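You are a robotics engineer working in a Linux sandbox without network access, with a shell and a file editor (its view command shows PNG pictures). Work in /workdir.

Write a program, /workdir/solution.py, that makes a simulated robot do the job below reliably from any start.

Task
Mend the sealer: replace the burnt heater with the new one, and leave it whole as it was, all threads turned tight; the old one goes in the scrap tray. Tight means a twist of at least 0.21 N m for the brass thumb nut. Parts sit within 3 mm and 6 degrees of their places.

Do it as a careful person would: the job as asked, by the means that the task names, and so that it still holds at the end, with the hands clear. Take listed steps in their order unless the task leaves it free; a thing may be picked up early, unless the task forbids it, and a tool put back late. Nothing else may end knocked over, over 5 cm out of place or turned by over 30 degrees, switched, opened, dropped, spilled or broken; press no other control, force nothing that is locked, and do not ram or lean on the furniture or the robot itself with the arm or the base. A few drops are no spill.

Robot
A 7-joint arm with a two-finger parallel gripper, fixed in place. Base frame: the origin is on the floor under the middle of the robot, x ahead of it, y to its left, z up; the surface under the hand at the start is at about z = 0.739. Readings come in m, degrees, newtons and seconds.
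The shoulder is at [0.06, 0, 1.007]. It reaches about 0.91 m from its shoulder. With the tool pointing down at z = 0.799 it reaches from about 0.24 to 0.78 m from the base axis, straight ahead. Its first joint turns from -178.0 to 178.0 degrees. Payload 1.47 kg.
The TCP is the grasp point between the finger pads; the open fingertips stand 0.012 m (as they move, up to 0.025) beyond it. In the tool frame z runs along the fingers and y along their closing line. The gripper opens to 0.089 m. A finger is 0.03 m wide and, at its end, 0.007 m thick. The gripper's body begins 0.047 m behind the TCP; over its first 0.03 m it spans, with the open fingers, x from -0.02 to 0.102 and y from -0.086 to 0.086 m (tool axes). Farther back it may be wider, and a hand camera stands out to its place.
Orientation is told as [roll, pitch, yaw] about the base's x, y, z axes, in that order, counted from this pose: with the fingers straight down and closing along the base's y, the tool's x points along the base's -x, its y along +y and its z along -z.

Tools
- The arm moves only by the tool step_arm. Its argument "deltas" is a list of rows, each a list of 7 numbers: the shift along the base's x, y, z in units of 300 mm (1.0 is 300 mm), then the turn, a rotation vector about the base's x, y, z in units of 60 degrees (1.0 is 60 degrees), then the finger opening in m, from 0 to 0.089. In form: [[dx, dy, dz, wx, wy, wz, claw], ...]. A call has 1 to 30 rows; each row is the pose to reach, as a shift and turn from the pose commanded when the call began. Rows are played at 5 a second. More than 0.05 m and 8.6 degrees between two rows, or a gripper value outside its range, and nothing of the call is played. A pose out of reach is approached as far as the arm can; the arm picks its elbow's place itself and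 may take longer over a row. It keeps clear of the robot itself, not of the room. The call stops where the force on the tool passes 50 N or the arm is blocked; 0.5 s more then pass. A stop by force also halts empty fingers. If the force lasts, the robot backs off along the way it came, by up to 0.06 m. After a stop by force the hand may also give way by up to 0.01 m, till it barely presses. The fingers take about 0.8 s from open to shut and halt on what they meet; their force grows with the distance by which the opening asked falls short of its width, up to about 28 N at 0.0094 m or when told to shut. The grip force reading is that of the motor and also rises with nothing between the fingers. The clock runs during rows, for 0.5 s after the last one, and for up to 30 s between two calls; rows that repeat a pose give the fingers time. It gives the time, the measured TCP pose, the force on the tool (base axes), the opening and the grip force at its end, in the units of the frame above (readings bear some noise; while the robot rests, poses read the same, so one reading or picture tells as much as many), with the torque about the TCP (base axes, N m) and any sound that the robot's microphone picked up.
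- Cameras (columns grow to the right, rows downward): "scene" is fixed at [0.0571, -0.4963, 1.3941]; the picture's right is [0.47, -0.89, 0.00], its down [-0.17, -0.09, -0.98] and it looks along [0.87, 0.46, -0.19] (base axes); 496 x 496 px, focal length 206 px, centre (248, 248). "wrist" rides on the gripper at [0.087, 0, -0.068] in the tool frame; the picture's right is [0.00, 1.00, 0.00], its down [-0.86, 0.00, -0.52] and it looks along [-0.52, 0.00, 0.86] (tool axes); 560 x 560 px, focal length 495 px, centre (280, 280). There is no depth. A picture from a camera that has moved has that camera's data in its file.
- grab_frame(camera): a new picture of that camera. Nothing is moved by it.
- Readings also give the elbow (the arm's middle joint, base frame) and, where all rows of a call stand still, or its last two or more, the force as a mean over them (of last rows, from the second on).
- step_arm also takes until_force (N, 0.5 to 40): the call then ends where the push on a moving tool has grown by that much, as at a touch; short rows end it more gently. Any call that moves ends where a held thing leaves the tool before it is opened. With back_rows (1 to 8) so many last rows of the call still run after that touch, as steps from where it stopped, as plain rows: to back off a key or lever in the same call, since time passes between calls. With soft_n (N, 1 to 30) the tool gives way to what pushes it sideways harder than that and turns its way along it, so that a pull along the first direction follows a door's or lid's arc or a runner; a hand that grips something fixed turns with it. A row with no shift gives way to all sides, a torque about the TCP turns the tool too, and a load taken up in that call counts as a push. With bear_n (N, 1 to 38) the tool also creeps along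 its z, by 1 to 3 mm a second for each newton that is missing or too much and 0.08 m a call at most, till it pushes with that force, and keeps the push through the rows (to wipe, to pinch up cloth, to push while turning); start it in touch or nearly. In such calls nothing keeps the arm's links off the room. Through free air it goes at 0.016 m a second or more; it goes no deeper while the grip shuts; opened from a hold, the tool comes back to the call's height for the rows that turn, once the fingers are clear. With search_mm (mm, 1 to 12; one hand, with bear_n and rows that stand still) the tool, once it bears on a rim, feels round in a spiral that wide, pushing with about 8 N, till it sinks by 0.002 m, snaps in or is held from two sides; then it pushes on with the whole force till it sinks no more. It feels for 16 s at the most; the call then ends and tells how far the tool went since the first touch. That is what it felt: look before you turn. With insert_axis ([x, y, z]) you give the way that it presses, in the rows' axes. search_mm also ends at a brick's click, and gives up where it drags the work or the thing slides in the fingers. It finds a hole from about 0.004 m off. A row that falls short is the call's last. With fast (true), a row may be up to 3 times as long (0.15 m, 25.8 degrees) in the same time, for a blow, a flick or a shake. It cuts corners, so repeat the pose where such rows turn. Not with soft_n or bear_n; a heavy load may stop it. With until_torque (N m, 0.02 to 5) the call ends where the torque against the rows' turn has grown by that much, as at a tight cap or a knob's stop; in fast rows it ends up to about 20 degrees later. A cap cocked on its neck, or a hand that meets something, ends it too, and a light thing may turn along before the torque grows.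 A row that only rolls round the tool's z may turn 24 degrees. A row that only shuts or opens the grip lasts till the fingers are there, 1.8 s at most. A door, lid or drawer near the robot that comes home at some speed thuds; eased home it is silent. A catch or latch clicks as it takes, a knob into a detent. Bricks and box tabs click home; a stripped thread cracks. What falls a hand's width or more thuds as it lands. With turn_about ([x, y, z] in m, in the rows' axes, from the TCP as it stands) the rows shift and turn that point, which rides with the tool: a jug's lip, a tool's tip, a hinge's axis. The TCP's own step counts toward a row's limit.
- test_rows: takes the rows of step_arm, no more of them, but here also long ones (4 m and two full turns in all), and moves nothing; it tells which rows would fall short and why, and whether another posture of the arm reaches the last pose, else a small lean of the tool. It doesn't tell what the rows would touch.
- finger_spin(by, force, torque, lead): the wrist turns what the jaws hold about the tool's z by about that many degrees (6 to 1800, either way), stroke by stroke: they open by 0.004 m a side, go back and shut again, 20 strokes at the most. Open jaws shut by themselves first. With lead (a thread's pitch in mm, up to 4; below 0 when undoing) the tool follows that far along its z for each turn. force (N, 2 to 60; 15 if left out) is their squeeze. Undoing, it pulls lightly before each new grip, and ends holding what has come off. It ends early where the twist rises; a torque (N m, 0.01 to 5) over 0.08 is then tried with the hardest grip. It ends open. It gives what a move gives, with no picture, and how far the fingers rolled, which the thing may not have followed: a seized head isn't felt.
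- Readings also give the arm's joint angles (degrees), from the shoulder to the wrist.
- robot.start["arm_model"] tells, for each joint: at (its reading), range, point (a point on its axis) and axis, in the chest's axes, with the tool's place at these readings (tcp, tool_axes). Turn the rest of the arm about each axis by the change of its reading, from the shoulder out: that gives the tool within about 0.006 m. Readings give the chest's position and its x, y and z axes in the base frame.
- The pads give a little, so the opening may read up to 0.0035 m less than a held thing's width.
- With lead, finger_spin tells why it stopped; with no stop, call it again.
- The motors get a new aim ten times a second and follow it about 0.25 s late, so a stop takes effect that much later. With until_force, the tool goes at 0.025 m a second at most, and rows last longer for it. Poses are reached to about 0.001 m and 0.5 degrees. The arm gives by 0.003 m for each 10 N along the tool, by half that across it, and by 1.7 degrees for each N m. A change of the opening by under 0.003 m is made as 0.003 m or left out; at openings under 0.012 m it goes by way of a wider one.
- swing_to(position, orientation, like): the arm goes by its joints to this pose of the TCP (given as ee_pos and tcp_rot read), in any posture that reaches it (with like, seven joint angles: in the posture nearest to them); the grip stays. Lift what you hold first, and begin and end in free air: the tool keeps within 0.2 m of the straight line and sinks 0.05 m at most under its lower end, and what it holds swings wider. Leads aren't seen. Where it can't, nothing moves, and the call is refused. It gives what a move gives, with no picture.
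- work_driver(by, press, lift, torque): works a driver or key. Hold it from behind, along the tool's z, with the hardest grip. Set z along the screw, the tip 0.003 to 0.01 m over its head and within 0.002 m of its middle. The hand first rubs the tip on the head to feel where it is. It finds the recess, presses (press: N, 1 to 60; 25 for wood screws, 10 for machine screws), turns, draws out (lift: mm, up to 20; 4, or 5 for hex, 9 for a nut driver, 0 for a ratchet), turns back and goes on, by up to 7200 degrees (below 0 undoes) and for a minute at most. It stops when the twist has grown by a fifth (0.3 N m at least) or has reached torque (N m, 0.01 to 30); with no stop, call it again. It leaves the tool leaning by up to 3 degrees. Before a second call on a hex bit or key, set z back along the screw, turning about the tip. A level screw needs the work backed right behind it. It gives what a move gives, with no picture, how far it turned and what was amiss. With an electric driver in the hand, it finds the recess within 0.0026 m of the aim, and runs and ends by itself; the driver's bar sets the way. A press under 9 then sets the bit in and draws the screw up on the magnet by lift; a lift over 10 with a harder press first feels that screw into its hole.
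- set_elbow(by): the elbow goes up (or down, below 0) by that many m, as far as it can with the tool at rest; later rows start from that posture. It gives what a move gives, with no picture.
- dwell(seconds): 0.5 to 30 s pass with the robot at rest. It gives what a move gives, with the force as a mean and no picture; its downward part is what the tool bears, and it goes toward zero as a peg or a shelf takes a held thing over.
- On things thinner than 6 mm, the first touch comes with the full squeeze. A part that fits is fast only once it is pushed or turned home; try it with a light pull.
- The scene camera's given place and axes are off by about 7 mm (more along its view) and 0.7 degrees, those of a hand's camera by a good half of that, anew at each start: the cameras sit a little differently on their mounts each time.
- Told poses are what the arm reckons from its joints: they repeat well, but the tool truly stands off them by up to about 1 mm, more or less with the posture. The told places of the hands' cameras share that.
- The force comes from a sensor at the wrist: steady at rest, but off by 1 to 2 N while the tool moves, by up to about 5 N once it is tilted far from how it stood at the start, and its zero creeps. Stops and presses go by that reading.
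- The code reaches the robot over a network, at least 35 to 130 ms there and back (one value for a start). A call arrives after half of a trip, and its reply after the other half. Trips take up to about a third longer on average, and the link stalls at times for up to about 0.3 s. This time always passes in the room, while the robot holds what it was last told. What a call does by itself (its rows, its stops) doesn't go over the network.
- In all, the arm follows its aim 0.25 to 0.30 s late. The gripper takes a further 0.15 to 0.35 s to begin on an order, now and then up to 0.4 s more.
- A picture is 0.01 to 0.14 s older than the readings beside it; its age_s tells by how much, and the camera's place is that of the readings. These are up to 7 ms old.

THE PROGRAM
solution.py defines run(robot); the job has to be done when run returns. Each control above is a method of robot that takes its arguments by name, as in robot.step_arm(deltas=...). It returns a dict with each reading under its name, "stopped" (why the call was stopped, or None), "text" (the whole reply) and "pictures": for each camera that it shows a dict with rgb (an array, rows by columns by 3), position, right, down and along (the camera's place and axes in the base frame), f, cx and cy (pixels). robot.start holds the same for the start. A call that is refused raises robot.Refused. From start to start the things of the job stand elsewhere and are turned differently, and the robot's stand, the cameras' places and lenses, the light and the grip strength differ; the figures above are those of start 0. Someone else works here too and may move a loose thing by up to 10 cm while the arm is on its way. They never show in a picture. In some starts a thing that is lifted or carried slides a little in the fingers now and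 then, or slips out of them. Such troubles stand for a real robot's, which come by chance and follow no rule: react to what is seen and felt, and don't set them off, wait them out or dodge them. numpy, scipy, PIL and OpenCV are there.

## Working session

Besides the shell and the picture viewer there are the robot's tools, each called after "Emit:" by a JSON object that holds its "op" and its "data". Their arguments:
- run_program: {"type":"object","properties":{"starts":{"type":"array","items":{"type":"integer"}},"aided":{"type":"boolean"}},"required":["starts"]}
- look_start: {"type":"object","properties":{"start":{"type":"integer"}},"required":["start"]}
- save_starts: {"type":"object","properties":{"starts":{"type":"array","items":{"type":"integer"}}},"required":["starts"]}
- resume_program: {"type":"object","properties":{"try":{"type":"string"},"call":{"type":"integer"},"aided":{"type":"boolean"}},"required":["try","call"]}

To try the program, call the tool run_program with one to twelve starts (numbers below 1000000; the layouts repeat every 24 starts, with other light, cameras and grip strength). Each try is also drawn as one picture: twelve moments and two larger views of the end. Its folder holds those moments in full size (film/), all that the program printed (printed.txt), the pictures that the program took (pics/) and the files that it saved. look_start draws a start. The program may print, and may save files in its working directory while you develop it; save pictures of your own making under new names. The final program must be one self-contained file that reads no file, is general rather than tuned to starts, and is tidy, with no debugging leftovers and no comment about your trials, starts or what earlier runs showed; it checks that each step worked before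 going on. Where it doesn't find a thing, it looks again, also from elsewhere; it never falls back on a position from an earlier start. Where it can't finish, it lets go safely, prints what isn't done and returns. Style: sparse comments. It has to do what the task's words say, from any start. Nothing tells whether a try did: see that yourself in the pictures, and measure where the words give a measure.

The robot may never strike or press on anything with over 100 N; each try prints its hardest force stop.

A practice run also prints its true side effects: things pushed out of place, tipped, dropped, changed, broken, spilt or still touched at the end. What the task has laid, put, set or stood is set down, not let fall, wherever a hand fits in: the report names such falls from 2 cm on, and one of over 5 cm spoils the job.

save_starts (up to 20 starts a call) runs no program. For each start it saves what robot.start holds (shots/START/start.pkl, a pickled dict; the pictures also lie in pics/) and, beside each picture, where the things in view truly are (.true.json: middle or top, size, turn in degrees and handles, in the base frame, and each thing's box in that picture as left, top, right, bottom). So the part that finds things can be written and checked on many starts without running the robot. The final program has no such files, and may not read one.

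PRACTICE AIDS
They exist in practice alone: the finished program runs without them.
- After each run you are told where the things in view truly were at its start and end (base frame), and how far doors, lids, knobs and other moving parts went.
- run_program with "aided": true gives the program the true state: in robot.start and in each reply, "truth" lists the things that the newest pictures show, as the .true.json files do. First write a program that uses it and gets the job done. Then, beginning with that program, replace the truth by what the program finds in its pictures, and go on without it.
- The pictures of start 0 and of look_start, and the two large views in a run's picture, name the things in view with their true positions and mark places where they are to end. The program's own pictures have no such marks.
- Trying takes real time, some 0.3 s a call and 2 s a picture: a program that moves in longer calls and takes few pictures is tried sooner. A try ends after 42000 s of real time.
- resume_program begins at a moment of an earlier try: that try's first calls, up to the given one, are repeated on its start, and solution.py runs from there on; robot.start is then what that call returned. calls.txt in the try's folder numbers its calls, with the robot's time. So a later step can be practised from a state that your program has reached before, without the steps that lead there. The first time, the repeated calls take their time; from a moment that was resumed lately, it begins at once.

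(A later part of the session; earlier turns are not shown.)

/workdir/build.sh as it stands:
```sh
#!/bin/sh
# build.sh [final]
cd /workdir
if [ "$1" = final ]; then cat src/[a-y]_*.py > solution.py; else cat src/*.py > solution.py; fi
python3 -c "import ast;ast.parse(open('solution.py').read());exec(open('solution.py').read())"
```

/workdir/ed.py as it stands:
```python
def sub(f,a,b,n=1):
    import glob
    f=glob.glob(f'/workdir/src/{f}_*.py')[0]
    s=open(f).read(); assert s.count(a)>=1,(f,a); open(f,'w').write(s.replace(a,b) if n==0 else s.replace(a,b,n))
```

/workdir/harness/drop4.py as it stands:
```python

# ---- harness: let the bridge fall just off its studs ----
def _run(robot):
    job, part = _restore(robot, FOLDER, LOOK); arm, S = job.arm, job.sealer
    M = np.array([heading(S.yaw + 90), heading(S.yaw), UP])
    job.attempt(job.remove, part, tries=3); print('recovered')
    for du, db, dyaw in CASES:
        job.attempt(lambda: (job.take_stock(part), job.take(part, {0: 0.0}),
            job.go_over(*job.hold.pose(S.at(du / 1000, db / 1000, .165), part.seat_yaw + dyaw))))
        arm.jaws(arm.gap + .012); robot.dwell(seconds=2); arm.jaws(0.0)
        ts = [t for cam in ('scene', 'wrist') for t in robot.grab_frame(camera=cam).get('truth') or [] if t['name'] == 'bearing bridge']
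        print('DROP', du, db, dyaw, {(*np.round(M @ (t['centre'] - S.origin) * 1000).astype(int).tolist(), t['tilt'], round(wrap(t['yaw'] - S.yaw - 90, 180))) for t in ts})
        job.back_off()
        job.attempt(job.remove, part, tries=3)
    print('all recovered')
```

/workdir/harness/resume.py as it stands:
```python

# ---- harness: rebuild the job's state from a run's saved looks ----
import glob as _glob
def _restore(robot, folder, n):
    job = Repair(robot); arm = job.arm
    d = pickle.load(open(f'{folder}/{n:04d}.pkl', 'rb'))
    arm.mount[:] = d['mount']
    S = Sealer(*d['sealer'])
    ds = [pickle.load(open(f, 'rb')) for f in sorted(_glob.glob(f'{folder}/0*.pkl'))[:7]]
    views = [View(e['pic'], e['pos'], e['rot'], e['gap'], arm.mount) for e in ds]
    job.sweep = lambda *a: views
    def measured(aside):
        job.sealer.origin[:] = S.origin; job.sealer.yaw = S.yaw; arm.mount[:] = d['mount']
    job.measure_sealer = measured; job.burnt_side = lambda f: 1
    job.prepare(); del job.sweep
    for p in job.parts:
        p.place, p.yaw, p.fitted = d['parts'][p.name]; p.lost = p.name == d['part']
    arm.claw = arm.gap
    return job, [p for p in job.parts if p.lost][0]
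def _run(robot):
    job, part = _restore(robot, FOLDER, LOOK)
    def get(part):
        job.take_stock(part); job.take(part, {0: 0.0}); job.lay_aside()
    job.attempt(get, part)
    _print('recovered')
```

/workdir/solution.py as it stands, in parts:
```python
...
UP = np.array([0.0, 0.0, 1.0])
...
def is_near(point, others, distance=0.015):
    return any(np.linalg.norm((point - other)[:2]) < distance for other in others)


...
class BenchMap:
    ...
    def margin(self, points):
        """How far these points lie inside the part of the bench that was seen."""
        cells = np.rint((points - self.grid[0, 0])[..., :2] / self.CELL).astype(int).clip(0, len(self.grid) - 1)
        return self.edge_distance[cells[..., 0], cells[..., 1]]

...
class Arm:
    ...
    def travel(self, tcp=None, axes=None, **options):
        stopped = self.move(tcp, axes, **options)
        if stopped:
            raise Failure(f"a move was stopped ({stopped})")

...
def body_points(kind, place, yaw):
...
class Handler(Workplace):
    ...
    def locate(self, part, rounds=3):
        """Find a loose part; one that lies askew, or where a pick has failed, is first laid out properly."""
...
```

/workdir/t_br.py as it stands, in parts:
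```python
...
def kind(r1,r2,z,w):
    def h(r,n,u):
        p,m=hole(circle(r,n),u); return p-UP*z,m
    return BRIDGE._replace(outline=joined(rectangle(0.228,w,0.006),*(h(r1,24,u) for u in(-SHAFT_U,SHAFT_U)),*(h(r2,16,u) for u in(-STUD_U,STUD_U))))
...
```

```bash
cd /workdir && cat src/a_head.py src/c_arm.py src/d_parts.py
```

```text
"""Replace the burnt heater of the fin wheel sealer."""
from collections import namedtuple
from itertools import combinations, cycle

import cv2
import numpy as np
from scipy import ndimage
from scipy.optimize import least_squares
from scipy.spatial import cKDTree
from scipy.spatial.transform import Rotation

UP = np.array([0.0, 0.0, 1.0])
DOWN = np.diag([-1.0, 1.0, -1.0])
OPEN = 0.089
BENCH_GUESS = 0.74

# The sealer, in metres from its middle and above the bench.
STUD_U, SHAFT_U = 0.1, 0.0345
BASE_TOP, BRIDGE_TOP, NUT_TOP, STUD_TOP = 0.04, 0.122, 0.137, 0.139
NUT_RIM, BEARING_RIM = 0.0137, 0.007


class Failure(Exception):
    """A step that could not be done."""


def turn(vector):
    return Rotation.from_rotvec(vector, degrees=True).as_matrix()


def turn_between(start, end):
    return Rotation.from_matrix(end @ start.T).as_rotvec(degrees=True)


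def heading(yaw):
    return turn(UP * yaw)[:, 0]


def yaw_of(vector):
    return float(np.degrees(np.arctan2(vector[1], vector[0])))


def wrap(angle, period=360.0):
    return (angle + period / 2) % period - period / 2


def at_height(point, height):
    return np.array([point[0], point[1], height])


def is_near(point, others, distance=0.015):
    return any(np.linalg.norm((point - other)[:2]) < distance for other in others)


def hand_axes(yaw, lean=0.0):
    """Tool axes with the camera facing yaw; lean swings the fingertips to the camera's side."""
    return turn(UP * yaw) @ turn([0.0, lean, 0.0]) @ DOWN


def tip_length(gap):
    """How far the fingertips stand beyond the TCP; they move on an arc."""
    return np.sqrt(0.055 ** 2 - (gap / 2 - 0.009) ** 2) - 0.03


def circle(radius, count=72):
    """Points and outward normals of a circle in the x-y plane."""
    angles = np.linspace(0, 2 * np.pi, count, endpoint=False)
    normals = np.stack([np.cos(angles), np.sin(angles), 0 * angles], -1)
    return radius * normals, normals


def polygon(corners, spacing):
    """Points and outward normals along a counter-clockwise polygon in the x-y plane."""
    points, normals = [], []
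    for a, b in zip(corners, np.roll(corners, -1, 0)):
        length = np.linalg.norm(b - a)
        for t in np.linspace(0, 1, int(length / spacing) + 3)[1:-1]:
            points.append([*(a + t * (b - a)), 0.0])
            normals.append([(b - a)[1] / length, (a - b)[0] / length, 0.0])
    return np.array(points), np.array(normals)


def rectangle(length, width, spacing):
    return polygon(np.array([[1, 1], [-1, 1], [-1, -1], [1, -1]]) * [length / 2, width / 2], spacing)


def lattice(*axes):
    return np.stack(np.meshgrid(*axes, indexing="ij"), -1).reshape(-1, len(axes))


SHOULDER = np.array([0.06, 0.0, 1.007])
ARM_SPAN, HAND_LENGTH, WRIST_OFFSET = 0.649, 0.2467, 0.076


def azimuth(point):
    return yaw_of(point - SHOULDER)


def spare_reach(tcp, axes):
    to_shoulder = SHOULDER - (tcp - HAND_LENGTH * axes[:, 2])
    along = to_shoulder @ axes[:, 2]
    return ARM_SPAN - np.hypot(along, np.linalg.norm(to_shoulder - along * axes[:, 2]) - WRIST_OFFSET)


def hand_yaw(axes):
    return yaw_of(axes[:, 1]) - 90


def wrist_roll(tcp, axes):
    """About what the last joint reads with the elbow up."""
    return wrap(azimuth(tcp) - hand_yaw(axes) + 180)


def leaned_into_reach(tcp, axes):
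    for lean in range(0, 60, 2):
        leaned = turn(heading(azimuth(tcp) - 90) * lean) @ axes
        if spare_reach(tcp, leaned) > 0.012:
            break
    return tcp, leaned


def drawn_into_reach(tcp, axes):
    inward = -heading(azimuth(tcp))
    for distance in np.arange(0, 0.3, 0.003):
        if spare_reach(tcp + inward * distance, axes) > 0.004:
            break
    return tcp + inward * distance, axes


def hand_clearance(tcp, axes, gap, obstacles):
    """Least distance from the fingers, and from the rest of the hand, to the obstacle points."""
    local = (obstacles - tcp) @ axes
    local[:, 1] = np.abs(local[:, 1])
    tip, inner = tip_length(gap), gap / 2
    boxes = np.array([[[-0.015, inner, tip - 0.035], [0.015, inner + 0.011, tip]],
                      [[-0.02, inner, -0.06], [0.02, max(0.06, inner + 0.042), tip - 0.035]],
                      [[-0.04, 0.0, -0.3], [0.04, 0.06, -0.077]],
                      [[-0.02, 0.0, -0.14], [0.11, 0.045, -0.047]]])
    outside = np.maximum(boxes[:, None, 0] - local, local - boxes[:, None, 1])
    distances = (np.linalg.norm(outside.clip(0), axis=-1) + outside.max(-1).clip(None, 0)).min(1)
    return distances[0], distances[1:].min()


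def path_between(start, end, step=0.04, angle=8.0):
    """Poses along a straight line that turn the way round which the last joint allows."""
    (a, a_axes), (b, b_axes) = start, end
    spin = azimuth(b) - azimuth(a) - wrist_roll(b, b_axes) + wrist_roll(a, a_axes)
    tilt = turn_between(a_axes, turn(-UP * spin) @ b_axes)
    count = int(max(np.linalg.norm(b - a) / step, np.linalg.norm(tilt + UP * spin) / angle)) + 1
    return [(a + (b - a) * t, turn(UP * spin * t) @ turn(tilt * t) @ a_axes)
            for t in np.arange(1, count + 1) / count]


class Arm:
    """Absolute moves on top of the robot's relative ones."""

    def __init__(self, robot):
        self.robot = robot
        self.mount = np.zeros(6)
        self.claw = OPEN
        self.read(robot.start)
        self.aim, self.aim_axes = self.tcp, self.axes

    def read(self, reply):
        self.tcp = np.array(reply["ee_pos"], float)
        self.axes = Rotation.from_euler("xyz", reply["tcp_rot"], degrees=True).as_matrix() @ DOWN
        self.force = np.array(reply.get("mean force", reply["wrist_force"]), float)
        self.torque = np.array(reply["torque"], float)
        self.gap = reply["finger_gap"]
        self.joints = reply["joint angles"]

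    def follow(self, poses, rest=0, **options):
        """Play these poses; gives the reason if the robot stopped on the way."""
        poses = list(poses) + [poses[-1]] * rest
        while poses:
            rows = []
            for tcp, axes in poses[:30]:
                spin = turn_between(self.aim_axes, axes)
                if np.linalg.norm(spin) > 150:
                    break
                rows.append([*map(float, (tcp - self.aim) / 0.3), *map(float, spin / 60), self.claw])
            reply = self.robot.step_arm(deltas=rows, **options)
            self.read(reply)
            self.aim, self.aim_axes = poses[len(rows) - 1]
            poses = poses[len(rows):]
            short = np.linalg.norm(self.aim - self.tcp) > 0.012 or self.aim_axes[:, 2] @ self.axes[:, 2] < 0.995
            if reply["stopped"] or short or "out of reach" in reply["text"]:
                self.aim, self.aim_axes = self.tcp, self.axes
            if reply["stopped"] or short:
                return reply["stopped"] or "the arm fell short"
        return None

    def move(self, tcp=None, axes=None, step=0.04, angle=8.0, rest=0, **options):
        end = (self.aim if tcp is None else tcp, self.aim_axes if axes is None else axes)
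        return self.follow(path_between((self.aim, self.aim_axes), end, step, angle), rest, **options)

    def travel(self, tcp=None, axes=None, **options):
        stopped = self.move(tcp, axes, **options)
        if stopped:
            raise Failure(f"a move was stopped ({stopped})")

    def jaws(self, opening):
        self.claw = float(min(opening, OPEN))
        self.follow([(self.aim, self.aim_axes)])

    def swing(self, tcp, axes):
        """Go by the joints into the posture with the elbow up or, where they find no way, in a straight line."""
        angles = Rotation.from_matrix(axes @ DOWN).as_euler("xyz", degrees=True)
        like = [azimuth(tcp), 10.0, 0.0, 75.0, 0.0, 75.0, wrist_roll(tcp, axes)]
        try:
            self.read(self.robot.swing_to(position=tcp.tolist(), orientation=angles.tolist(), like=like))
        except self.robot.Refused:
            self.travel(tcp, axes)
        self.aim, self.aim_axes = self.tcp, self.axes

    @property
    def wound_up(self):
        return abs(self.joints[2]) > 80

    def raise_elbow(self):
        if abs(self.joints[2]) > 45:
            self.read(self.robot.set_elbow(by=0.25))

    def look(self):
        reply = self.robot.grab_frame(camera="wrist")
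        return View(reply["pictures"]["wrist"], self.tcp, self.axes, self.gap, self.mount)


def joined(*outlines):
    return tuple(np.concatenate(part) for part in zip(*outlines))


def hole(outline, x=0.0, sunk=0.0):
    return outline[0] + [x, 0.0, -sunk], -outline[1]


# size: length, breadth, height; width: across the grip; depth: of the fingertips below the top;
# outline, face, colour: how the top looks; period: the turn after which it is the same again, 0 if round;
# plain: the score from which a sighting counts; upright, disc: for an upturned part, its proper kind and
# how far the middle of its widest disc lies below the top.
Kind = namedtuple("Kind", "size width depth outline face colour period plain upright disc", defaults=(0.5, None, 0.0))
HEX_BORE = hole(polygon(circle(0.0112, 6)[0][:, :2], 0.0016))
NUT = Kind((0.03, 0.03, 0.015), 0.0295, 0.0125, joined(circle(NUT_RIM, 60), hole(circle(0.004, 16))),
           circle(0.009, 12)[0], is_brass, 0)
UPTURNED_NUT = NUT._replace(depth=0.0135, outline=joined(circle(0.0085, 40), hole(circle(0.004, 16))),
                            face=circle(0.0065, 12)[0], plain=0.25, upright=NUT, disc=0.01)
COLLAR = Kind((0.032, 0.032, 0.012), 0.032, 0.01, joined(circle(0.0157, 60), hole(circle(0.0115, 40))),
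              circle(0.0137, 16)[0], is_brass, 0)
WHEEL = Kind((0.068, 0.068, 0.027), 0.036, 0.0125, joined(circle(0.0177, 60), HEX_BORE),
             circle(0.0145, 16)[0], is_grey, 60)
UPTURNED_WHEEL = WHEEL._replace(width=0.068, outline=joined(circle(0.0335, 72), HEX_BORE),
                                face=circle(0.024, 16)[0], plain=0.4, upright=WHEEL, disc=0.0065)
HEATER = Kind((0.055, 0.055, 0.022), 0.055, 0.015, joined(circle(0.027, 72), hole(circle(0.011, 36))),
              circle(0.019, 16)[0], is_red, 0)
BURNT = HEATER._replace(colour=is_dark, plain=0.38)
BRIDGE = Kind((0.228, 0.028, 0.01), 0.028, 0.0085,
              joined(rectangle(0.228, 0.0274, 0.006),
                     *(hole(circle(0.0066, 24), u, 0.001) for u in (-SHAFT_U, SHAFT_U)),
                     *(hole(circle(0.0046, 16), u, 0.001) for u in (-STUD_U, STUD_U))),
              lattice([-0.08, -0.06, 0.0, 0.06, 0.08], [-0.007, 0.007], [0.0]), is_grey, 180)
EDGEWAYS = Kind((0.228, 0.01, 0.028), 0.01, 0.008, rectangle(0.228, 0.01, 0.004),
                lattice(np.linspace(-0.1, 0.1, 9), [0.0], [0.0]), is_grey, 180, 0.8)
TRAY = Kind((0.12, 0.1, 0.03), 0.0, 0.0, rectangle(0.12, 0.1, 0.006),
            lattice([-0.045, 0.0, 0.045], [-0.035, 0.0, 0.035], [0.0]), is_yellow, 180)
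TRAY_FLOOR, WHEEL_HUB = 0.004, 0.0145

Sighting = namedtuple("Sighting", "score place yaw")


class Part:
    """A loose thing: `place` is the middle of its top, `seat` where that is in the sealer."""

    def __init__(self, name, kind, seat=None, seat_yaw=0.0, pin_top=None, fitted=True):
        self.name, self.kind = name, kind
        self.seat, self.seat_yaw, self.pin_top = seat, seat_yaw, pin_top
        self.place, self.yaw = (seat if fitted else None), seat_yaw
        self.fitted, self.lost = fitted, not fitted
        self.false_leads, self.slides = [], 0

    @property
    def seated(self):
        # The deeper a seat lies, the more steeply it is seen and the less sure is its height.
        return self.fitted and self.place[2] - self.seat[2] < 0.0025 + 0.05 * (self.pin_top - self.seat[2])

    def disturbed(self, place):
        self.place, self.lost, self.false_leads = place, True, []

    def missed(self, reason):
        """Note that the part is not as it seemed; gives the failure to raise."""
        self.lost = True
        self.false_leads.append(self.place)
        return Failure(f"the {self.name} {reason}")


class Hold:
    """How a part sits in the fingers."""

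    def __init__(self, part, arm):
        tcp, axes = arm.tcp, arm.axes
        self.part, self.width = part, arm.gap
        self.offset = (part.place - tcp) @ axes * [1, 0, 1]
        self.lean = np.degrees(np.arccos(min(1.0, -axes[2, 2])))
        yaw = part.yaw
        if part.kind is not WHEEL and part.kind is not NUT:
            yaw += wrap(hand_yaw(axes) - yaw, part.kind.period or 360)
        self.axes = axes.T @ turn(UP * yaw)

    def pose(self, place, yaw):
        """The hand's pose that puts the part level at this place."""
        axes = turn(UP * yaw) @ self.axes.T
        return place - axes @ self.offset, axes


def body_points(kind, place, yaw):
    length, breadth, height = kind.size
    if kind is TRAY:
        rim = np.concatenate([rectangle(length, breadth, 0.008)[0], rectangle(0.108, 0.088, 0.004)[0]])
    else:
        rim = circle(length / 2, 24)[0] if length == breadth else rectangle(length, breadth, 0.008)[0]
    rim = place + rim @ turn(UP * yaw).T
    return np.concatenate([rim - UP * height * share for share in (0.0, 0.5, 1.0)])


def sealer_points(sealer):
    local = [rectangle(0.285, 0.108, 0.008)[0] + UP * 0.006]
    local += [rectangle(0.232, 0.08, 0.008)[0] + UP * height for height in (0.024, BASE_TOP)]
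    local.append(rectangle(0.228, 0.028, 0.008)[0] + UP * BRIDGE_TOP)
    for side in (-1, 1):
        local += [circle(0.034, 24)[0] + [side * SHAFT_U, 0, height] for height in (0.06, 0.085)]
        local += [circle(0.015, 10)[0] + [side * STUD_U, 0, height] for height in np.linspace(0.06, STUD_TOP, 6)]
    return sealer.points(np.concatenate(local))


def find_part(view, kind, centre, half):
    """Sightings of a level part whose top is as high as centre, the best first."""
    cell = np.clip(np.linalg.norm(centre - view.eye) / view.focal * 1.3, half / 200, None)
    yaws = np.arange(0, kind.period, np.clip(np.degrees(2.5 * cell / kind.size[0]), 1.5, 4)) if kind.period else (0.0,)
    sightings = []
    for score, place, yaw in match_outline(view, kind.outline, kind.face, kind.colour, centre, half,
                                           max(cell, kind.size[0] / 150), yaws):
        place, yaw, _ = fit_outline(view, kind.outline, place, yaw, bool(kind.period), 0.001 + kind.size[0] / 150)
        sightings.append(Sighting(score, place, yaw))
    return sightings


def find_marks(view, sealer, rough):
    """(u, height, pixel, weight) of the nuts that show in a picture and, unless rough, of the bearings."""
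    marks = [(u, NUT_TOP, NUT_RIM, 1.0) for u in (-STUD_U, STUD_U)]
    if not rough:
        marks += [(u, BRIDGE_TOP, BEARING_RIM, 0.4) for u in (-SHAFT_U, SHAFT_U)]
    for u, height, radius, weight in marks:
        place = sealer.at(u, 0, height)
        if rough:
            found = [nut for rise in (-0.012, 0.0, 0.012) for nut in find_part(view, NUT, place + UP * rise, 0.035)
                     if nut.score > NUT.plain]
            if not found:
                continue
            place = max(found, key=lambda nut: nut.score).place
        place, _, share = fit_outline(view, circle(radius), place, span=0.0008)
        if share > 0.6 and view.sample(place + circle(radius)[0])[1].mean() > 0.75:
            yield u, height, view.project(place), weight


def calibrate(views, sealer, mount, height_known=False):
    """Fit the camera's seat and the sealer's pose to the nuts and bearings; gives the error in pixels."""
    bench, doubt = sealer.origin[2], 0.0001 if height_known else 0.015

    def misfit(state, sightings):
        mount[:], sealer.origin[:], sealer.yaw = state[:6], state[6:9], state[9]
        seen = [(view.project(sealer.at(u, 0, height)) - pixel) * weight
                for view, u, height, pixel, weight in sightings]
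        return np.concatenate(seen + [state[:3] / 0.006, state[3:6] / 0.6, [(state[8] - bench) / doubt]])

    for rough in (True, False):
        marks = [(view, *mark) for view in views for mark in find_marks(view, sealer, rough)]
        if len(marks) < max(2, len(views) - 1):
            return np.inf
        fit = least_squares(misfit, [*mount, *sealer.origin, sealer.yaw], loss="soft_l1", args=(marks,),
                            x_scale=[0.001] * 3 + [0.3] * 3 + [0.001] * 3 + [0.3])
        errors = misfit(fit.x, marks)[:2 * len(marks)]
    return np.sqrt(np.mean(errors ** 2))


def find_patches(view, kind, height, known):
    """Unexplained patches of about a part's colour and size: the place and the pixels of each."""
    level, red, blue = np.median(view.rgb), view.rgb[..., 0], view.rgb[..., 2]
    tinted = kind.colour(view.rgb)
    if kind is BURNT:
        tinted &= (red > 1.2 * blue + 2) | (red < 0.2 * level)
    mask = (tinted | (red > 1.5 * blue + 2)) & (np.abs(view.rgb - level).max(-1) > 0.4 * level)
    if kind is WHEEL:
        mask = (red > 1.5 * level) | (ndimage.morphological_gradient(red, 3) > 0.2 * level)
    mask &= (view.cover == View.CLEAR) & ~ndimage.binary_dilation(view.shade(known), iterations=2)
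    labels = ndimage.label(ndimage.binary_opening(ndimage.binary_closing(mask, iterations=2)))[0]
    patches = []
    for label in np.flatnonzero(np.bincount(labels.ravel())[1:] > 60) + 1:
        pixels = np.argwhere(labels == label)[:, ::-1]
        place = view.ground(pixels.mean(0), height)
        scale = (place - view.eye) @ view.axes[:, 2] / view.focal / kind.size[0]
        narrow, wide = np.sort(cv2.minAreaRect(pixels.astype(np.int32))[1]) * scale
        if narrow > 0.25 and 0.6 < wide < 1.4 and tinted[labels == label].mean() > 0.2:
            patches.append((place, pixels))
    return patches


def fit_solid(kind, sights, place, bench):
    """Middle and axis of the round part that shows these patches, or None."""
    radius, half = kind.size[0] / 2, kind.size[2] / 2
    rings = [(radius, half), (radius, -half)]
    if kind is NUT:
        rings = [(radius, half), (radius, half - 0.01), (0.0085, -half)]
    elif kind is WHEEL:
        rings = [(kind.width / 2, half), (radius, half - WHEEL_HUB), (radius, -half)]
    body = np.concatenate([circle(size, 36)[0] + UP * height for size, height in rings])
    directions = circle(1.0, 24)[0][:, :2].T
    extents = [(pixels @ directions).max(0) for _, pixels in sights]

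    def pose(state):
        axes = turn(UP * state[3]) @ turn([0.0, state[4], 0.0])
        return at_height(state, max(state[2], bench - (body @ axes[2]).min())), axes

    def misfit(state):
        middle, axes = pose(state)
        return np.concatenate([(view.project(middle + body @ axes.T) @ directions).max(0) - extent
                               for (view, _), extent in zip(sights, extents)])

    start = at_height(place, bench + radius + 0.004)
    fits = [least_squares(misfit, [*start, yaw, tilt], loss="soft_l1", x_scale=[0.001] * 3 + [4, 4], max_nfev=30)
            for yaw in range(10, 360, 60) for tilt in (30, 90, 150)]
    best = min(fits, key=lambda fit: fit.cost)
    middle, axes = pose(best.x)
    return (middle, axes[:, 2]) if np.median(np.abs(best.fun)) < 2.5 else None


def grasp_pose(kind, place, yaw, lean):
    """The hand's pose with the fingers' lowest corner at the part's gripping depth."""
    axes = hand_axes(yaw, lean)
    height = WHEEL_HUB if kind is WHEEL else kind.size[2]
    depth = min(kind.depth + 0.00025 * lean, height - 0.0015, max(kind.depth, height - 0.0025))
    corner = place - UP * depth + heading(yaw) * 0.015 * np.cos(np.radians(lean)) * (1 - lean / 70)
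    return corner - axes @ [-0.015, 0.0, tip_length(kind.width)], axes


def rim_pose(kind, middle, yaw, lean):
    """The hand's pose with the fingertips just past the middle of a part that does not lie flat."""
    axes = hand_axes(yaw, lean)
    return middle - axes[:, 2] * (tip_length(kind.size[0]) - kind.size[2] / 3), axes
```

```bash
cd /workdir && ls runs | tail -5 && d=$(ls -d runs/058*) && cat $d/printed.txt | tail -30 && ls $d | tail -20 && tail -30 $d/log.txt | cut -c1-220
```

```text
055_start211
055_start212
056_start203
057_start203
058_start203
recovered
DROP 3 0 0 {(4, 0, 144, 0, 0)}
Trying again: a move was stopped (stopped in row 4: the held thing left the tool; the commanded pose is now th
DROP 7 0 0 {(9, 0, 144, 0, 0)}
DROP -12 1 0 {(-11, -2, 144, 0, 1)}
DROP 0 -2 1.2 {(0, -5, 131, 12, 3)}
DROP 0 0 3 {(2, -1, 144, 0, 4)}
DROP 0 -3 0 {(-9, -75, 8, 6, -10)}
Trying again: the bridge is out of the hand's reach
Trying again: the hand cannot get at the bridge
Trying again: the bridge is out of the hand's reach
Trying again: the hand cannot get at the bridge
Trying again: the bridge is out of the hand's reach
Trying again: the hand cannot get at the bridge
Trying again: the bridge is out of the hand's reach
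^^^^^^^^^^^^^^^^^^^^^^^^^^^^^^^^^^^^^^^^^^^^^^^^^^^^^^^^
  File "solution.py", line 1584, in attempt
    raise
0216.pkl
0220.pkl
0222.pkl
0224.pkl
0228.pkl
0230.pkl
0232.pkl
0236.pkl
0238.pkl
0240.pkl
0244.pkl
0246.pkl
0248.pkl
calls.txt
film
film.png
log.txt
pics
printed.txt
solution.py
  File "solution.py", line 1022, in locate
    if awkward and self.lay_out(part, views, seen, tried):
                   ~~~~~~~~~~~~^^^^^^^^^^^^^^^^^^^^^^^^^^
  File "solution.py", line 1036, in lay_out
    self.drag(edge if on_edge else part)
    ~~~~~~~~~^^^^^^^^^^^^^^^^^^^^^^^^^^^
  File "solution.py", line 1084, in drag
    raise Failure(f"the hand cannot get at the {bar.name}")
<run_path>.Failure: the hand cannot get at the bridge

The above exception was the direct cause of the following exception:

Traceback (most recent call last):
  File "solution.py", line 1702, in run
    _run(_Spy(robot))
    ~~~~^^^^^^^^^^^^^
  File "solution.py", line 1739, in _run
    job.attempt(lambda: (job.take_stock(part), job.take(part, {0: 0.0}),
    ~~~~~~~~~~~^^^^^^^^^^^^^^^^^^^^^^^^^^^^^^^^^^^^^^^^^^^^^^^^^^^^^^^^^
  File "solution.py", line 1584, in attempt
    raise Failure(str(trouble)) from trouble
<run_path>.Failure: the hand cannot get at the bridge

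PRINT ^^^^^^^^^^^^^^^^^^^^^^^^^^^^^^^^^^^^^^^^^^^^^^^^^^^^^^^^
  File "solution.py", line 1584, in attempt
    raise Failure(str(trouble)) from trouble
<run_path>.Failure: the hand cannot get at the bridge
```

```bash
cd /workdir && cat t22.py && cat pm.py && cat src/z_dev.py
```

```text
exec(open('t17.py').read().split("poses = ")[0])
d=pickle.load(open('runs/058_start203/0200.pkl','rb')); v=View(d['pic'],d['pos'],d['rot'],d['gap'],d['mount'])
job.recognise(part,[v]); bar=part
_print([(p.name,np.round(M@(p.place-S.origin)*1000).tolist()) for p in job.parts], bar.yaw-S.yaw)
obstacles=job.obstacles(bar)
def room(shift):
    body = body_points(bar.kind, bar.place + shift, bar.yaw)
    reach = 0.3 - abs(np.hypot(*(bar.place + shift)[:2]) - 0.53)
    return (cKDTree(obstacles).query(body)[0].min(), self.bench.margin(body).min(), reach / 2)
for side in (-90,90):
  for dist in (0.02,0.03,0.05):
    shift=heading(bar.yaw+side)*dist; _print(np.round(M@shift,3),np.round(room(shift),4))
import sys,pickle,numpy as np
from PIL import Image,ImageDraw
cols,scale=int(sys.argv[1]),float(sys.argv[2])
names=sys.argv[3:]
w=int(560*scale)
W=Image.new('RGB',(w*cols,w*((len(names)+cols-1)//cols)))
for i,n in enumerate(names):
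    r,k=n.split('/')
    d=pickle.load(open(f'runs/{r.replace("s","_start")}/{int(k):04d}.pkl','rb'))
    m=Image.fromarray(np.asarray(d['pic']['rgb'])).rotate(180).resize((w,w),Image.LANCZOS)
    ImageDraw.Draw(m).text((4,w-14),n,fill=(0,255,0))
    W.paste(m,((i%cols)*w,(i//cols)*w))
W.save('pics/m1.png')


# ---- development hooks ----
import pickle, sys, traceback
_run = run
_LOG = []
_JOB = []
_NAMES = {'brass thumb nut':'nut','bearing bridge':'bridge','bronze wheel collar':'collar','knurled fin wheel':'wheel','burnt heater':'old','heater':'heater','scrap tray':'tray','insulating washer':'washer','leaflet':'leaflet'}
def _where():
    f = sys._getframe(2); names = []
    while f:
        n = f.f_code.co_name
        if n in ('attempt', 'run'): break
        if n not in ('follow', 'move', 'wrapped', '<listcomp>', '<lambda>', 'look', '_look'): names.append(n)
        f = f.f_back
    return '.'.join(names[::-1])
def _log(s):
    _LOG.append(s)
class _Spy:
    def __init__(self, robot):
        self._r = robot; self.start = robot.start; self.Refused = robot.Refused; self.n = 0; self.last = None
    def __getattr__(self, name):
        def wrapped(**kw):
            self.n += 1
            r = self.last = getattr(self._r, name)(**kw)
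            if 'ee_pos' in r:
                j = _JOB[0] if _JOB else None
                p = np.array(r['ee_pos']); F = np.array(r['wrist_force'])
                if j is not None and j.sealer is not None:
                    M = np.array([heading(j.sealer.yaw + 90), heading(j.sealer.yaw), UP]); p = M @ (p - j.sealer.origin); F = M @ F
                extra = [l for l in r['text'].split('\n') if l.startswith('heard')]
                f = lambda v, k: ','.join(f'{x:.{k}f}' for x in v)
                q = r['joint angles']
                _log(f"{self.n} t{r['time_s']:.0f} {_where()} p{f(p*1000,1)} r{f(r['tcp_rot'],1)} F{f(F,1)} T{f(r['torque'],2)} g{r['finger_gap']*1000:.1f} q{f(q,0)} {' '.join(extra)} {(r['stopped'] or '')[:62]}")
            return r
        return wrapped
_init = Workplace.__init__
def _job_init(self, robot):
    _init(self, robot); _JOB.append(self)
Workplace.__init__ = _job_init
_arm_look = Arm.look
def _look(self):
    v = _arm_look(self); r = self.robot.last; j = _JOB[0]; w = _where()
    d = dict(pic=dict(r['pictures']['wrist']), pos=self.tcp, rot=self.axes, gap=self.gap, truth=r.get('truth'), mount=self.mount.copy(), where=w,
             sealer=j.sealer and (j.sealer.origin.copy(), j.sealer.yaw), held=j.held and (j.held.name, j.hold.offset, j.hold.axes),
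             parts={p.name: (p.place, p.yaw, p.fitted) for p in j.parts})
    f = sys._getframe(1)
    while f and 'part' not in f.f_locals and 'nut' not in f.f_locals: f = f.f_back
    d['part'] = f and getattr(f.f_locals.get('part', f.f_locals.get('nut')), 'name', None)
    pickle.dump(d, open(f'{self.robot.n:04d}.pkl', 'wb'))
    s = f'{self.robot.n} LOOK {w} {d["part"]}'
    if j.held and r.get('truth'):
        c = j.held_place() - self.axes @ j.hold.axes[:, 2] * j.held.kind.size[2] / 2
        t = min((t for t in r['truth'] if 'centre' in t), key=lambda t: np.linalg.norm(t['centre'] - c))
        s += f" true-held {_NAMES.get(t['name'])} {np.round((t['centre'] - c) @ self.axes * 1000, 1)} yaw {t['yaw']} tilt {t['tilt']}"
    _log(s)
    return v
Arm.look = _look
_find = find_part
def find_part(view, kind, centre, half, *a, **k):
    r = _find(view, kind, centre, half, *a, **k)
    if r or half < 0.2: _log('   FIND ' + ' | '.join(f'{s.score:.2f} {np.round((s.place - centre) @ view.tool * 1000, 1)} y{s.yaw:.1f}' for s in r[:2]))
    return r
_ft = fit_solid
def fit_solid(kind, sights, place, bench):
    r = _ft(kind, sights, place, bench); S = _JOB[0].sealer; M = np.array([heading(S.yaw + 90), heading(S.yaw), UP])
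    _log(f'   TILTED {len(sights)} at {np.round(M @ (place - S.origin) * 1000)} ' + (f'{np.round(M @ (r[0] - S.origin) * 1000, 1)} axis {np.round(M @ r[1], 2)}' if r else 'None'))
    return r
_print = print
def print(*a):
    s = ' '.join(map(str, a)); _log('PRINT ' + s); _print(s[:110])
def run(robot):
    try:
        _run(_Spy(robot))
    except Exception:
        _log(traceback.format_exc()); print(traceback.format_exc()[-200:])
    finally:
        open('log.txt', 'w').write('\n'.join(_LOG) + '\n')
```

```bash
cd /workdir && cat t17.py | head -30; python3 t22.py runs/055_start203 198; python3 pm.py 2 0.9 058s203/200 058s203/216
```

```text
import sys
FOLDER,LOOK=sys.argv[1],int(sys.argv[2])
exec(open('solution.py').read()); exec(open('harness/resume.py').read())
class R:
    Refused=ValueError
    start=dict(ee_pos=[.5,0,1.1],tcp_rot=[0,0,0],wrist_force=[0,0,0],torque=[0,0,0],finger_gap=.088,**{'joint angles':[0]*7})
job,part=_restore(R(),FOLDER,LOOK); S=job.sealer; M = np.array([heading(S.yaw + 90), heading(S.yaw), UP])
part.lost=False
self=job
poses = {lean: self.tray_pose(lambda place, yaw: grasp_pose(BURNT, place, yaw, lean)) for lean in LEANS}
_print({l:(p and round(p.cost,2)) for l,p in poses.items()})
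_print('tray r',np.hypot(*job.tray.place[:2]),'old',M@(job.old.place-S.origin),np.hypot(*job.old.place[:2]))
for lean in LEANS:
    opts=[Option(0,*grasp_pose(BURNT,job.old.place,yaw,lean),yaw=yaw) for yaw in range(0,360,15)]
    b=job.best_pose(opts,BURNT.width+.016,job.obstacles(job.old),.06)
    _print(lean,b and (round(b.cost,2),b.yaw,wrist_roll(b.tcp,b.axes),hand_clearance(b.tcp,b.axes,.071,job.obstacles(job.old))))
_print('tray', job.tray.place, job.tray.yaw, M@(job.tray.place-S.origin), 'sealer', S.origin, S.yaw)
middle = self.tray.place + UP * (TRAY_FLOOR - TRAY.size[2] + BURNT.size[2])
obs=job.obstacles(job.old)
for lean in (32,40,48,54,60,66,72):
  for nearer in (0,0.009,0.015):
    place=middle - heading(azimuth(middle)) * nearer
    best=max(((spare_reach(*grasp_pose(BURNT,place,y,lean)),y) for y in self.tray.yaw + np.arange(0, 360, 10)))
    tcp,axes=grasp_pose(BURNT,place,best[1],lean)
    _print(lean,nearer,np.round(best,4),round(spare_reach(tcp+UP*.05,axes),4),round(wrist_roll(tcp,axes)),np.round(hand_clearance(tcp,axes,.062,obs),4))
[('left thumb nut', [100.0, -160.0, 15.0]), ('right thumb nut', [-255.0, -79.0, 15.0]), ('bridge', [-9.0, -76.0, 10.0]), ('collar', [34.0, 0.0, 111.0]), ('wheel', [34.0, 0.0, 99.0]), ('burnt heater', [34.0, 0.0, 72.0]), ('new heater', [-65.0, -132.0, 22.0]), ('scrap tray', [251.0, -46.0, 30.0])] 80.1703867202805
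[-0.003  0.02   0.   ] [0.0015 0.2837 0.0993]
[-0.005  0.03   0.   ] [0.0015 0.295  0.0943]
[-0.009  0.049  0.   ] [0.0017 0.3146 0.0844]
[ 0.003 -0.02   0.   ] [0.0017 0.2449 0.1191]
[ 0.005 -0.03   0.   ] [0.0013 0.2376 0.124 ]
[ 0.009 -0.049  0.   ] [0.0007 0.2178 0.1339]
```

View /workdir/pics/m1.png

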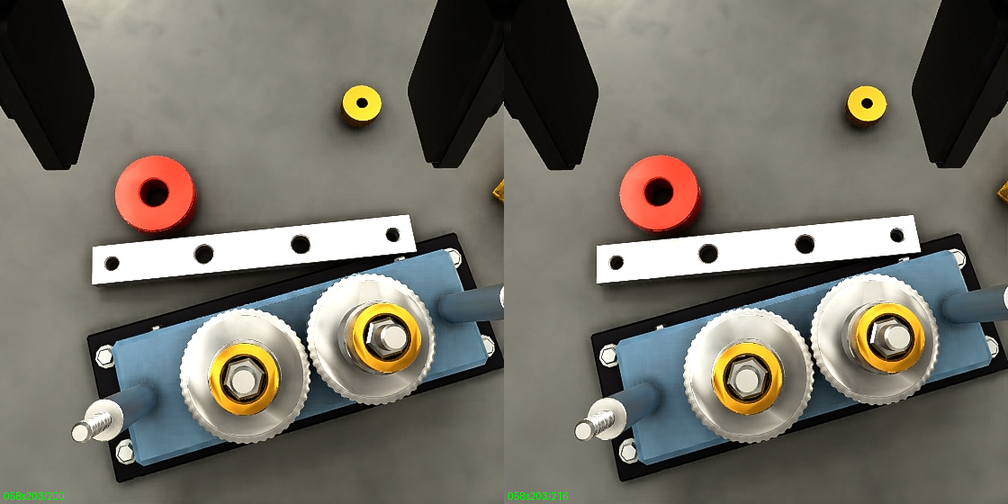

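```bash
cd /workdir && python3 - <<'E'
from ed import sub
sub('e',"if found.score > 0.42]","if found.score > part.kind.plain]")
sub('f',"""            return min(cKDTree(obstacles).query(body)[0].min(), self.bench.margin(body).min(), reach / 2)
""","""            gaps = [cKDTree(points).query(body)[0].min() for points in (obstacles, np.concatenate(self.fixtures))]
            return min(np.mean(gaps), self.bench.margin(body).min(), reach / 2)
""")
sub('f',"""        arm.aim = arm.tcp
        arm.travel(arm.aim + UP * 0.05, step=0.02)

    def find_again""","""        arm.aim = arm.tcp
        arm.travel(arm.aim + UP * 0.05, step=0.02)
        swept = body_points(bar.kind, bar.place + shift, bar.yaw)
        for other in self.parts:
            if not (other.fitted or other.lost) and is_near(other.place, swept, other.kind.size[0] / 2):
                self.locate(other)

    def find_again""")
E
./build.sh && cat harness/resume.py harness/drop4.py >> solution.py && echo "FOLDER='/workdir/runs/055_start203'; LOOK=198; CASES=[(0,-3,0),(0,0,9),(25,0,0),(0,-5,3)]" >> solution.py
```

```text
(no output)
```

Emit:
{"op": "resume_program", "data": {"try": "055_start203", "call": 196, "aided": true}}

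```text
start 203: the program ran to its end; ended at 1177 s after 357 calls; force stops 0; side effects: none; picture: runs/059_start203/film.png
truly, at the start (base frame, m): insulating washer middle [0.551, 0.387, 0.778], turned -42.0 degrees; insulating washer middle [0.602, 0.341, 0.778], turned -42.0 degrees; heater middle [0.537, 0.222, 0.744], turned 35.0 degrees; heater middle [0.602, 0.341, 0.794], turned -42.0 degrees; knurled fin wheel middle [0.551, 0.387, 0.818], turned -42.0 degrees; knurled fin wheel middle [0.602, 0.341, 0.818], turned -42.0 degrees; bearing bridge middle [0.577, 0.364, 0.85], turned -42.0 degrees; brass thumb nut middle [0.502, 0.431, 0.862], turned -42.0 degrees; brass thumb nut middle [0.651, 0.297, 0.862], turned -42.0 degrees; burnt heater middle [0.551, 0.388, 0.794], turned -42.0 degrees; scrap tray top [0.36, 0.498, 0.737], turned -100.0 degrees; scrap tray middle [0.36, 0.498, 0.748], turned -100.0 degrees
truly, at the end (base frame, m): 
recovered
DROP 0 -3 0 {(12, -135, 20, 8, -2)}
DROP 0 0 9 {(8, 73, 66, 128, -78)}
Trying again: the bridge was not found
Trying again: the bridge is out of the hand's reach
Trying again: the bridge is not where it was
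Trying again: the bridge is not where it was
Trying again: the bridge was not set down
DROP 25 0 0 {(24, 1, 135, 173, 0)}
DROP 0 -5 3 {(-1, -10, 131, 168, 6)}
all recovered
```

```bash
cd /workdir && grep -n "" runs/058_start203/calls.txt | sed -n '1,3p;392,400p' | cut -c1-160; grep -E "^(19[0-9]|20[0-3]) " runs/058_start203/log.txt | cut -c1-150; tail -2 runs/058_start203/calls.txt | cut -c1-150
mkdir -p tmp58 && cp runs/055_start203/000*.pkl runs/055_start203/001*.pkl runs/055_start203/002*.pkl tmp58/ && cp runs/058_start203/0200.pkl tmp58/ && ./build.sh && cat harness/resume.py >> solution.py && echo "FOLDER='/workdir/tmp58'; LOOK=200" >> solution.py
```

```text
1:1 2.7 s swing_to
2:2 4.2 s swing_to
3:3 5.1 s step_arm
392:392 712.1 s grab_frame
393:393 717.7 s step_arm
394:394 717.9 s grab_frame
395:395 722.0 s step_arm
396:396 722.1 s grab_frame
397:397 725.8 s step_arm
398:398 726.7 s step_arm
399:399 730.6 s step_arm
400:400 730.7 s grab_frame
190 LOOK remove.take_stock.find_again.sight_perched.look_at bridge
191 t704 remove.take_stock.find_again.locate.search.look_at.go_over p7.2,-37.4,219.1 r0.0,30.1,-144.8 F0.4,0.7,0.0 T-0.13,0.05,-0.02 g88.4 q12,9,24,12
192 LOOK remove.take_stock.find_again.locate.search.look_at bridge
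193 t707 back_off p7.2,-37.4,219.0 r0.0,30.1,-144.8 F0.6,0.5,-0.1 T-0.12,0.01,-0.03 g88.4 q12,9,24,122,-8,20,6  
194 t708 back_off p7.2,-37.4,219.0 r0.0,30.1,-144.8 F0.4,0.6,0.0 T-0.12,0.05,-0.02 g88.4 q12,9,24,122,-8,20,6  
195 t712 take_stock.find_again.hover_over_seat.go_over p0.1,-0.8,184.7 r-0.2,0.0,138.0 F0.7,0.7,-0.1 T-0.16,-0.01,0.02 g88.4 q26,35,14,78,-8,68,82  
196 LOOK take_stock.find_again bridge
197 t718 take_stock.find_again.sight_perched.look_at.go_over p7.2,-33.5,371.1 r0.1,30.1,-145.0 F0.5,0.4,0.2 T-0.12,0.01,-0.04 g88.4 q17,1,18,105,-1,44
198 LOOK take_stock.find_again.sight_perched.look_at bridge
199 t722 take_stock.find_again.locate.search.look_at.go_over p-9.9,-74.1,222.0 r-0.1,20.1,-147.8 F0.3,0.5,0.1 T-0.10,0.03,-0.01 g88.4 q16,6,17,119,-3,
200 LOOK take_stock.find_again.locate.search.look_at bridge
201 t726 back_off p-9.9,-73.8,221.6 r-0.1,20.1,-147.7 F0.5,0.4,0.0 T-0.10,0.00,-0.02 g88.4 q16,6,17,119,-3,35,2  
202 t727 back_off p-9.9,-73.8,221.6 r-0.1,20.1,-147.7 F0.5,0.4,0.0 T-0.10,0.00,-0.02 g88.4 q16,6,17,119,-3,35,2  
203 t731 take_stock.find_again.hover_over_seat.go_over p0.1,-0.5,185.2 r0.1,0.2,138.0 F0.3,0.2,0.2 T-0.07,0.01,0.01 g88.4 q28,35,11,77,-7,69,81  
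445 833.3 s step_arm
446 834.2 s step_arm
```

Emit:
{"op": "resume_program", "data": {"try": "058_start203", "call": 398, "aided": true}}

```text
start 203: the program ran to its end; ended at 853 s after 56 calls; force stops 1, the hardest at 58 N; side effects: none; picture: runs/060_start203/film.png
truly, at the start (base frame, m): insulating washer middle [0.551, 0.387, 0.778], turned -42.0 degrees; insulating washer middle [0.602, 0.341, 0.778], turned -42.0 degrees; heater middle [0.537, 0.222, 0.744], turned 35.0 degrees; heater middle [0.602, 0.341, 0.794], turned -42.0 degrees; knurled fin wheel middle [0.551, 0.387, 0.818], turned -42.0 degrees; knurled fin wheel middle [0.602, 0.341, 0.818], turned -42.0 degrees; bearing bridge middle [0.577, 0.364, 0.85], turned -42.0 degrees; brass thumb nut middle [0.502, 0.431, 0.862], turned -42.0 degrees; brass thumb nut middle [0.651, 0.297, 0.862], turned -42.0 degrees; burnt heater middle [0.551, 0.388, 0.794], turned -42.0 degrees; scrap tray top [0.36, 0.498, 0.737], turned -100.0 degrees; scrap tray middle [0.36, 0.498, 0.748], turned -100.0 degrees
truly, at the end (base frame, m): insulating washer middle [0.551, 0.388, 0.778], turned -42.0 degrees; insulating washer middle [0.602, 0.341, 0.778], turned -42.0 degrees; heater middle [0.602, 0.341, 0.794], turned -42.0 degrees; knurled fin wheel middle [0.551, 0.388, 0.818], turned -42.0 degrees; knurled fin wheel middle [0.602, 0.341, 0.818], turned -44.0 degrees; bronze wheel collar middle [0.551, 0.388, 0.838], turned -41.0 degrees; bronze wheel collar middle [0.602, 0.341, 0.838], turned -44.0 degrees; bearing bridge middle [0.638, 0.448, 0.738], turned -42.0 degrees; brass thumb nut middle [0.394, 0.312, 0.74], turned -2.0 degrees; burnt heater middle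 [0.551, 0.388, 0.794], turned -42.0 degrees; scrap tray top [0.36, 0.498, 0.737], turned -100.0 degrees; leaflet middle [0.794, 0.582, 0.865], turned -62.0 degrees; scrap tray middle [0.36, 0.498, 0.748], turned -100.0 degrees
Trying again: the bridge is out of the hand's reach
Trying again: the bridge is out of the hand's reach
Trying again: the bridge is out of the hand's reach
Trying again: the hand cannot get at the bridge
Trying again: the bridge is out of the hand's reach
Trying again: the hand cannot get at the bridge
Trying again: the bridge is out of the hand's reach
un
    job.attempt(get, part)
    ~~~~~~~~~~~^^^^^^^^^^^
  File "solution.py", line 1589, in attempt
    raise
```

```bash
cd /workdir && head -50 runs/060_start203/log.txt | cut -c1-230; ls runs/060_start203/*.pkl
```

```text
   FIND 0.90 [-135.5  116.7  -91.6] y0.0
   FIND 0.88 [-130.5 -103.   -87.6] y0.0
   FIND 0.16 [-303.1   10.6 -202.9] y0.0 | 0.15 [ 11.2 375.    7.5] y0.0
   FIND 0.15 [-101.9 -253.4  -68.5] y0.0
   FIND 0.90 [-79.3  30.8 -53.5] y79.6 | 0.18 [-118.8  304.3  -80.1] y50.2
   FIND 0.57 [-105.  -202.7  -70.5] y79.7 | 0.18 [333.5  28.8 224.9] y117.2
   FIND 0.17 [-124.1 -307.8  -83.6] y145.7 | 0.17 [-126.5 -296.2  -85.2] y54.9
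   FIND 0.16 [323.5 -52.3 218.4] y48.0
   FIND 0.16 [-329.1   17.7 -220.3] y141.0 | 0.16 [-317.6    6.  -212.6] y45.4
   FIND 0.15 [-317.9  -17.4 -213.6] y40.6 | 0.15 [-325.5   -6.6 -218.7] y133.8
1 t731 get.take_stock.find_again.hover_over_seat.go_over p-0.5,-0.2,185.5 r-0.2,-0.1,137.5 F0.4,0.2,0.1 T-0.07,0.01,0.01 g88.8 q31,34,6,77,-3,68,79  
2 LOOK get.take_stock.find_again bridge
   FIND 0.28 [-0.4 -0.   0. ] y137.9
   FIND 0.27 [ 7.7 -0.5 -0. ] y137.8
   FIND 0.21 [-2.4  4.2 -0. ] y4.2
   FIND 0.19 [ 4.5 -0.3 -0. ] y9.4
3 t737 get.take_stock.find_again.sight_perched.look_at.go_over p7.2,-33.4,371.6 r0.2,29.8,-145.0 F0.5,0.4,0.2 T-0.10,0.03,-0.03 g88.8 q25,1,11,104,-1,45,1  
4 LOOK get.take_stock.find_again.sight_perched.look_at bridge
   FIND 0.37 [43.8 -6.3 25.1] y141.3 | 0.30 [-24.7 -28.1 -14.3] y137.9
   FIND 0.38 [43.4 -6.1 24.8] y141.3 | 0.31 [-23.7 -25.  -13.7] y137.9
   FIND 0.37 [42.2 -6.3 24.2] y141.3 | 0.32 [ 13.9 -37.9   7.8] y137.9
   FIND 0.36 [41.8 -5.  23.9] y141.3 | 0.31 [ 13.5 -36.8   7.6] y137.9
5 t741 get.take_stock.find_again.locate.search.look_at.go_over p-10.0,-73.0,221.8 r0.0,20.0,-147.4 F0.5,0.5,0.0 T-0.12,-0.01,-0.01 g88.8 q23,6,10,119,-2,35,1  
6 LOOK get.take_stock.find_again.locate.search.look_at bridge
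   FIND 0.42 [150.4 -65.8  54.8] y140.9 | 0.41 [ 130.1 -131.3   47.3] y141.2
   FIND 0.88 [ 19.5 -30.    7.1] y137.9 | 0.88 [26.6 -2.5  9.7] y137.9
7 t748 get.take_stock.find_again.locate.search.look_at.go_over p-36.5,-95.3,299.9 r-0.1,30.0,-77.6 F0.1,0.4,0.1 T-0.08,0.04,0.03 g88.8 q12,10,6,98,31,71,-94  
8 LOOK get.take_stock.find_again.locate.search.look_at bridge
   FIND 0.94 [101.  129.2  58.1] y141.2 | 0.61 [ 54.9 172.   31.4] y141.2
9 t751 back_off p-36.5,-95.4,300.0 r-0.1,30.0,-77.6 F0.3,0.3,0.1 T-0.08,0.01,0.01 g88.8 q12,10,6,98,31,71,-94  
10 t752 back_off p-36.5,-95.4,300.0 r-0.1,30.0,-77.6 F0.2,0.2,0.2 T-0.07,0.02,0.02 g88.8 q12,10,6,98,31,71,-94  
PRINT Trying again: the bridge is out of the hand's reach
11 t758 get.take_stock.find_again.hover_over_seat.go_over p0.1,0.1,184.6 r0.1,-0.3,137.8 F0.5,0.4,0.5 T-0.11,0.00,0.02 g88.8 q36,35,-1,77,1,69,77  
12 LOOK get.take_stock.find_again bridge
   FIND 0.28 [-0.6 -0.2  0. ] y137.9
   FIND 0.25 [ 4.8 -0.3 -0. ] y137.8
   FIND 0.22 [-0.7  4.5  0. ] y2.7
   FIND 0.19 [1.5 4.7 0. ] y4.2 | 0.18 [ 0.4 -7.4 -0. ] y137.8
13 t763 get.take_stock.find_again.sight_perched.look_at.go_over p7.2,-33.2,371.6 r-0.2,29.6,-145.2 F0.3,0.4,0.2 T-0.09,0.03,-0.02 g88.8 q31,1,4,104,0,45,0  
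14 LOOK get.take_stock.find_again.sight_perched.look_at bridge
   FIND 0.38 [43.7 -8.2 24.8] y141.3 | 0.32 [-23.6 -22.4 -13.4] y137.9
   FIND 0.37 [ 42.2 -11.   24. ] y141.3 | 0.31 [-10.7  37.8  -6.2] y137.9
   FIND 0.37 [39.3 -4.1 22.3] y137.9 | 0.32 [-22.7 -23.8 -12.8] y138.0
   FIND 0.38 [ 39.4 -15.5  22.4] y141.3 | 0.31 [ 14.2 -33.8   8.2] y138.4
15 t768 get.take_stock.find_again.locate.search.look_at.go_over p17.4,62.8,219.6 r-0.3,29.7,-142.5 F0.5,0.5,-0.1 T-0.09,0.00,-0.04 g88.8 q33,25,5,98,-4,28,3  
16 LOOK get.take_stock.find_again.locate.search.look_at bridge
   FIND 0.94 [ 0.9 -0.3  0.5] y141.3 | 0.60 [-13.3 -66.9  -7.2] y141.3
   FIND 0.80 [-42.5   6.6 -24.3] y137.9 | 0.80 [85.2 58.5 48.3] y117.6
17 t775 get.take_stock.find_again.locate.lay_out.drag.feel_down.go_over p12.6,104.6,83.5 r-0.2,17.8,-120.1 F0.5,0.6,0.2 T-0.14,0.03,0.00 g0.0 q28,52,13,72,-3,41,-24  
18 t779 get.take_stock.find_again.locate.lay_out.drag.feel_down p12.5,105.7,37.9 r-0.2,17.8,-120.1 F0.7,-0.3,1.1 T-0.10,-0.03,-0.03 g0.0 q28,56,12,71,-4,37,-24  stopped in row 17: the force on the tool changed by as much as
runs/060_start203/0002.pkl
runs/060_start203/0004.pkl
runs/060_start203/0006.pkl
runs/060_start203/0008.pkl
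runs/060_start203/0012.pkl
runs/060_start203/0014.pkl
runs/060_start203/0016.pkl
runs/060_start203/0023.pkl
runs/060_start203/0027.pkl
runs/060_start203/0034.pkl
runs/060_start203/0038.pkl
runs/060_start203/0042.pkl
runs/060_start203/0046.pkl
runs/060_start203/0050.pkl
runs/060_start203/0054.pkl
```

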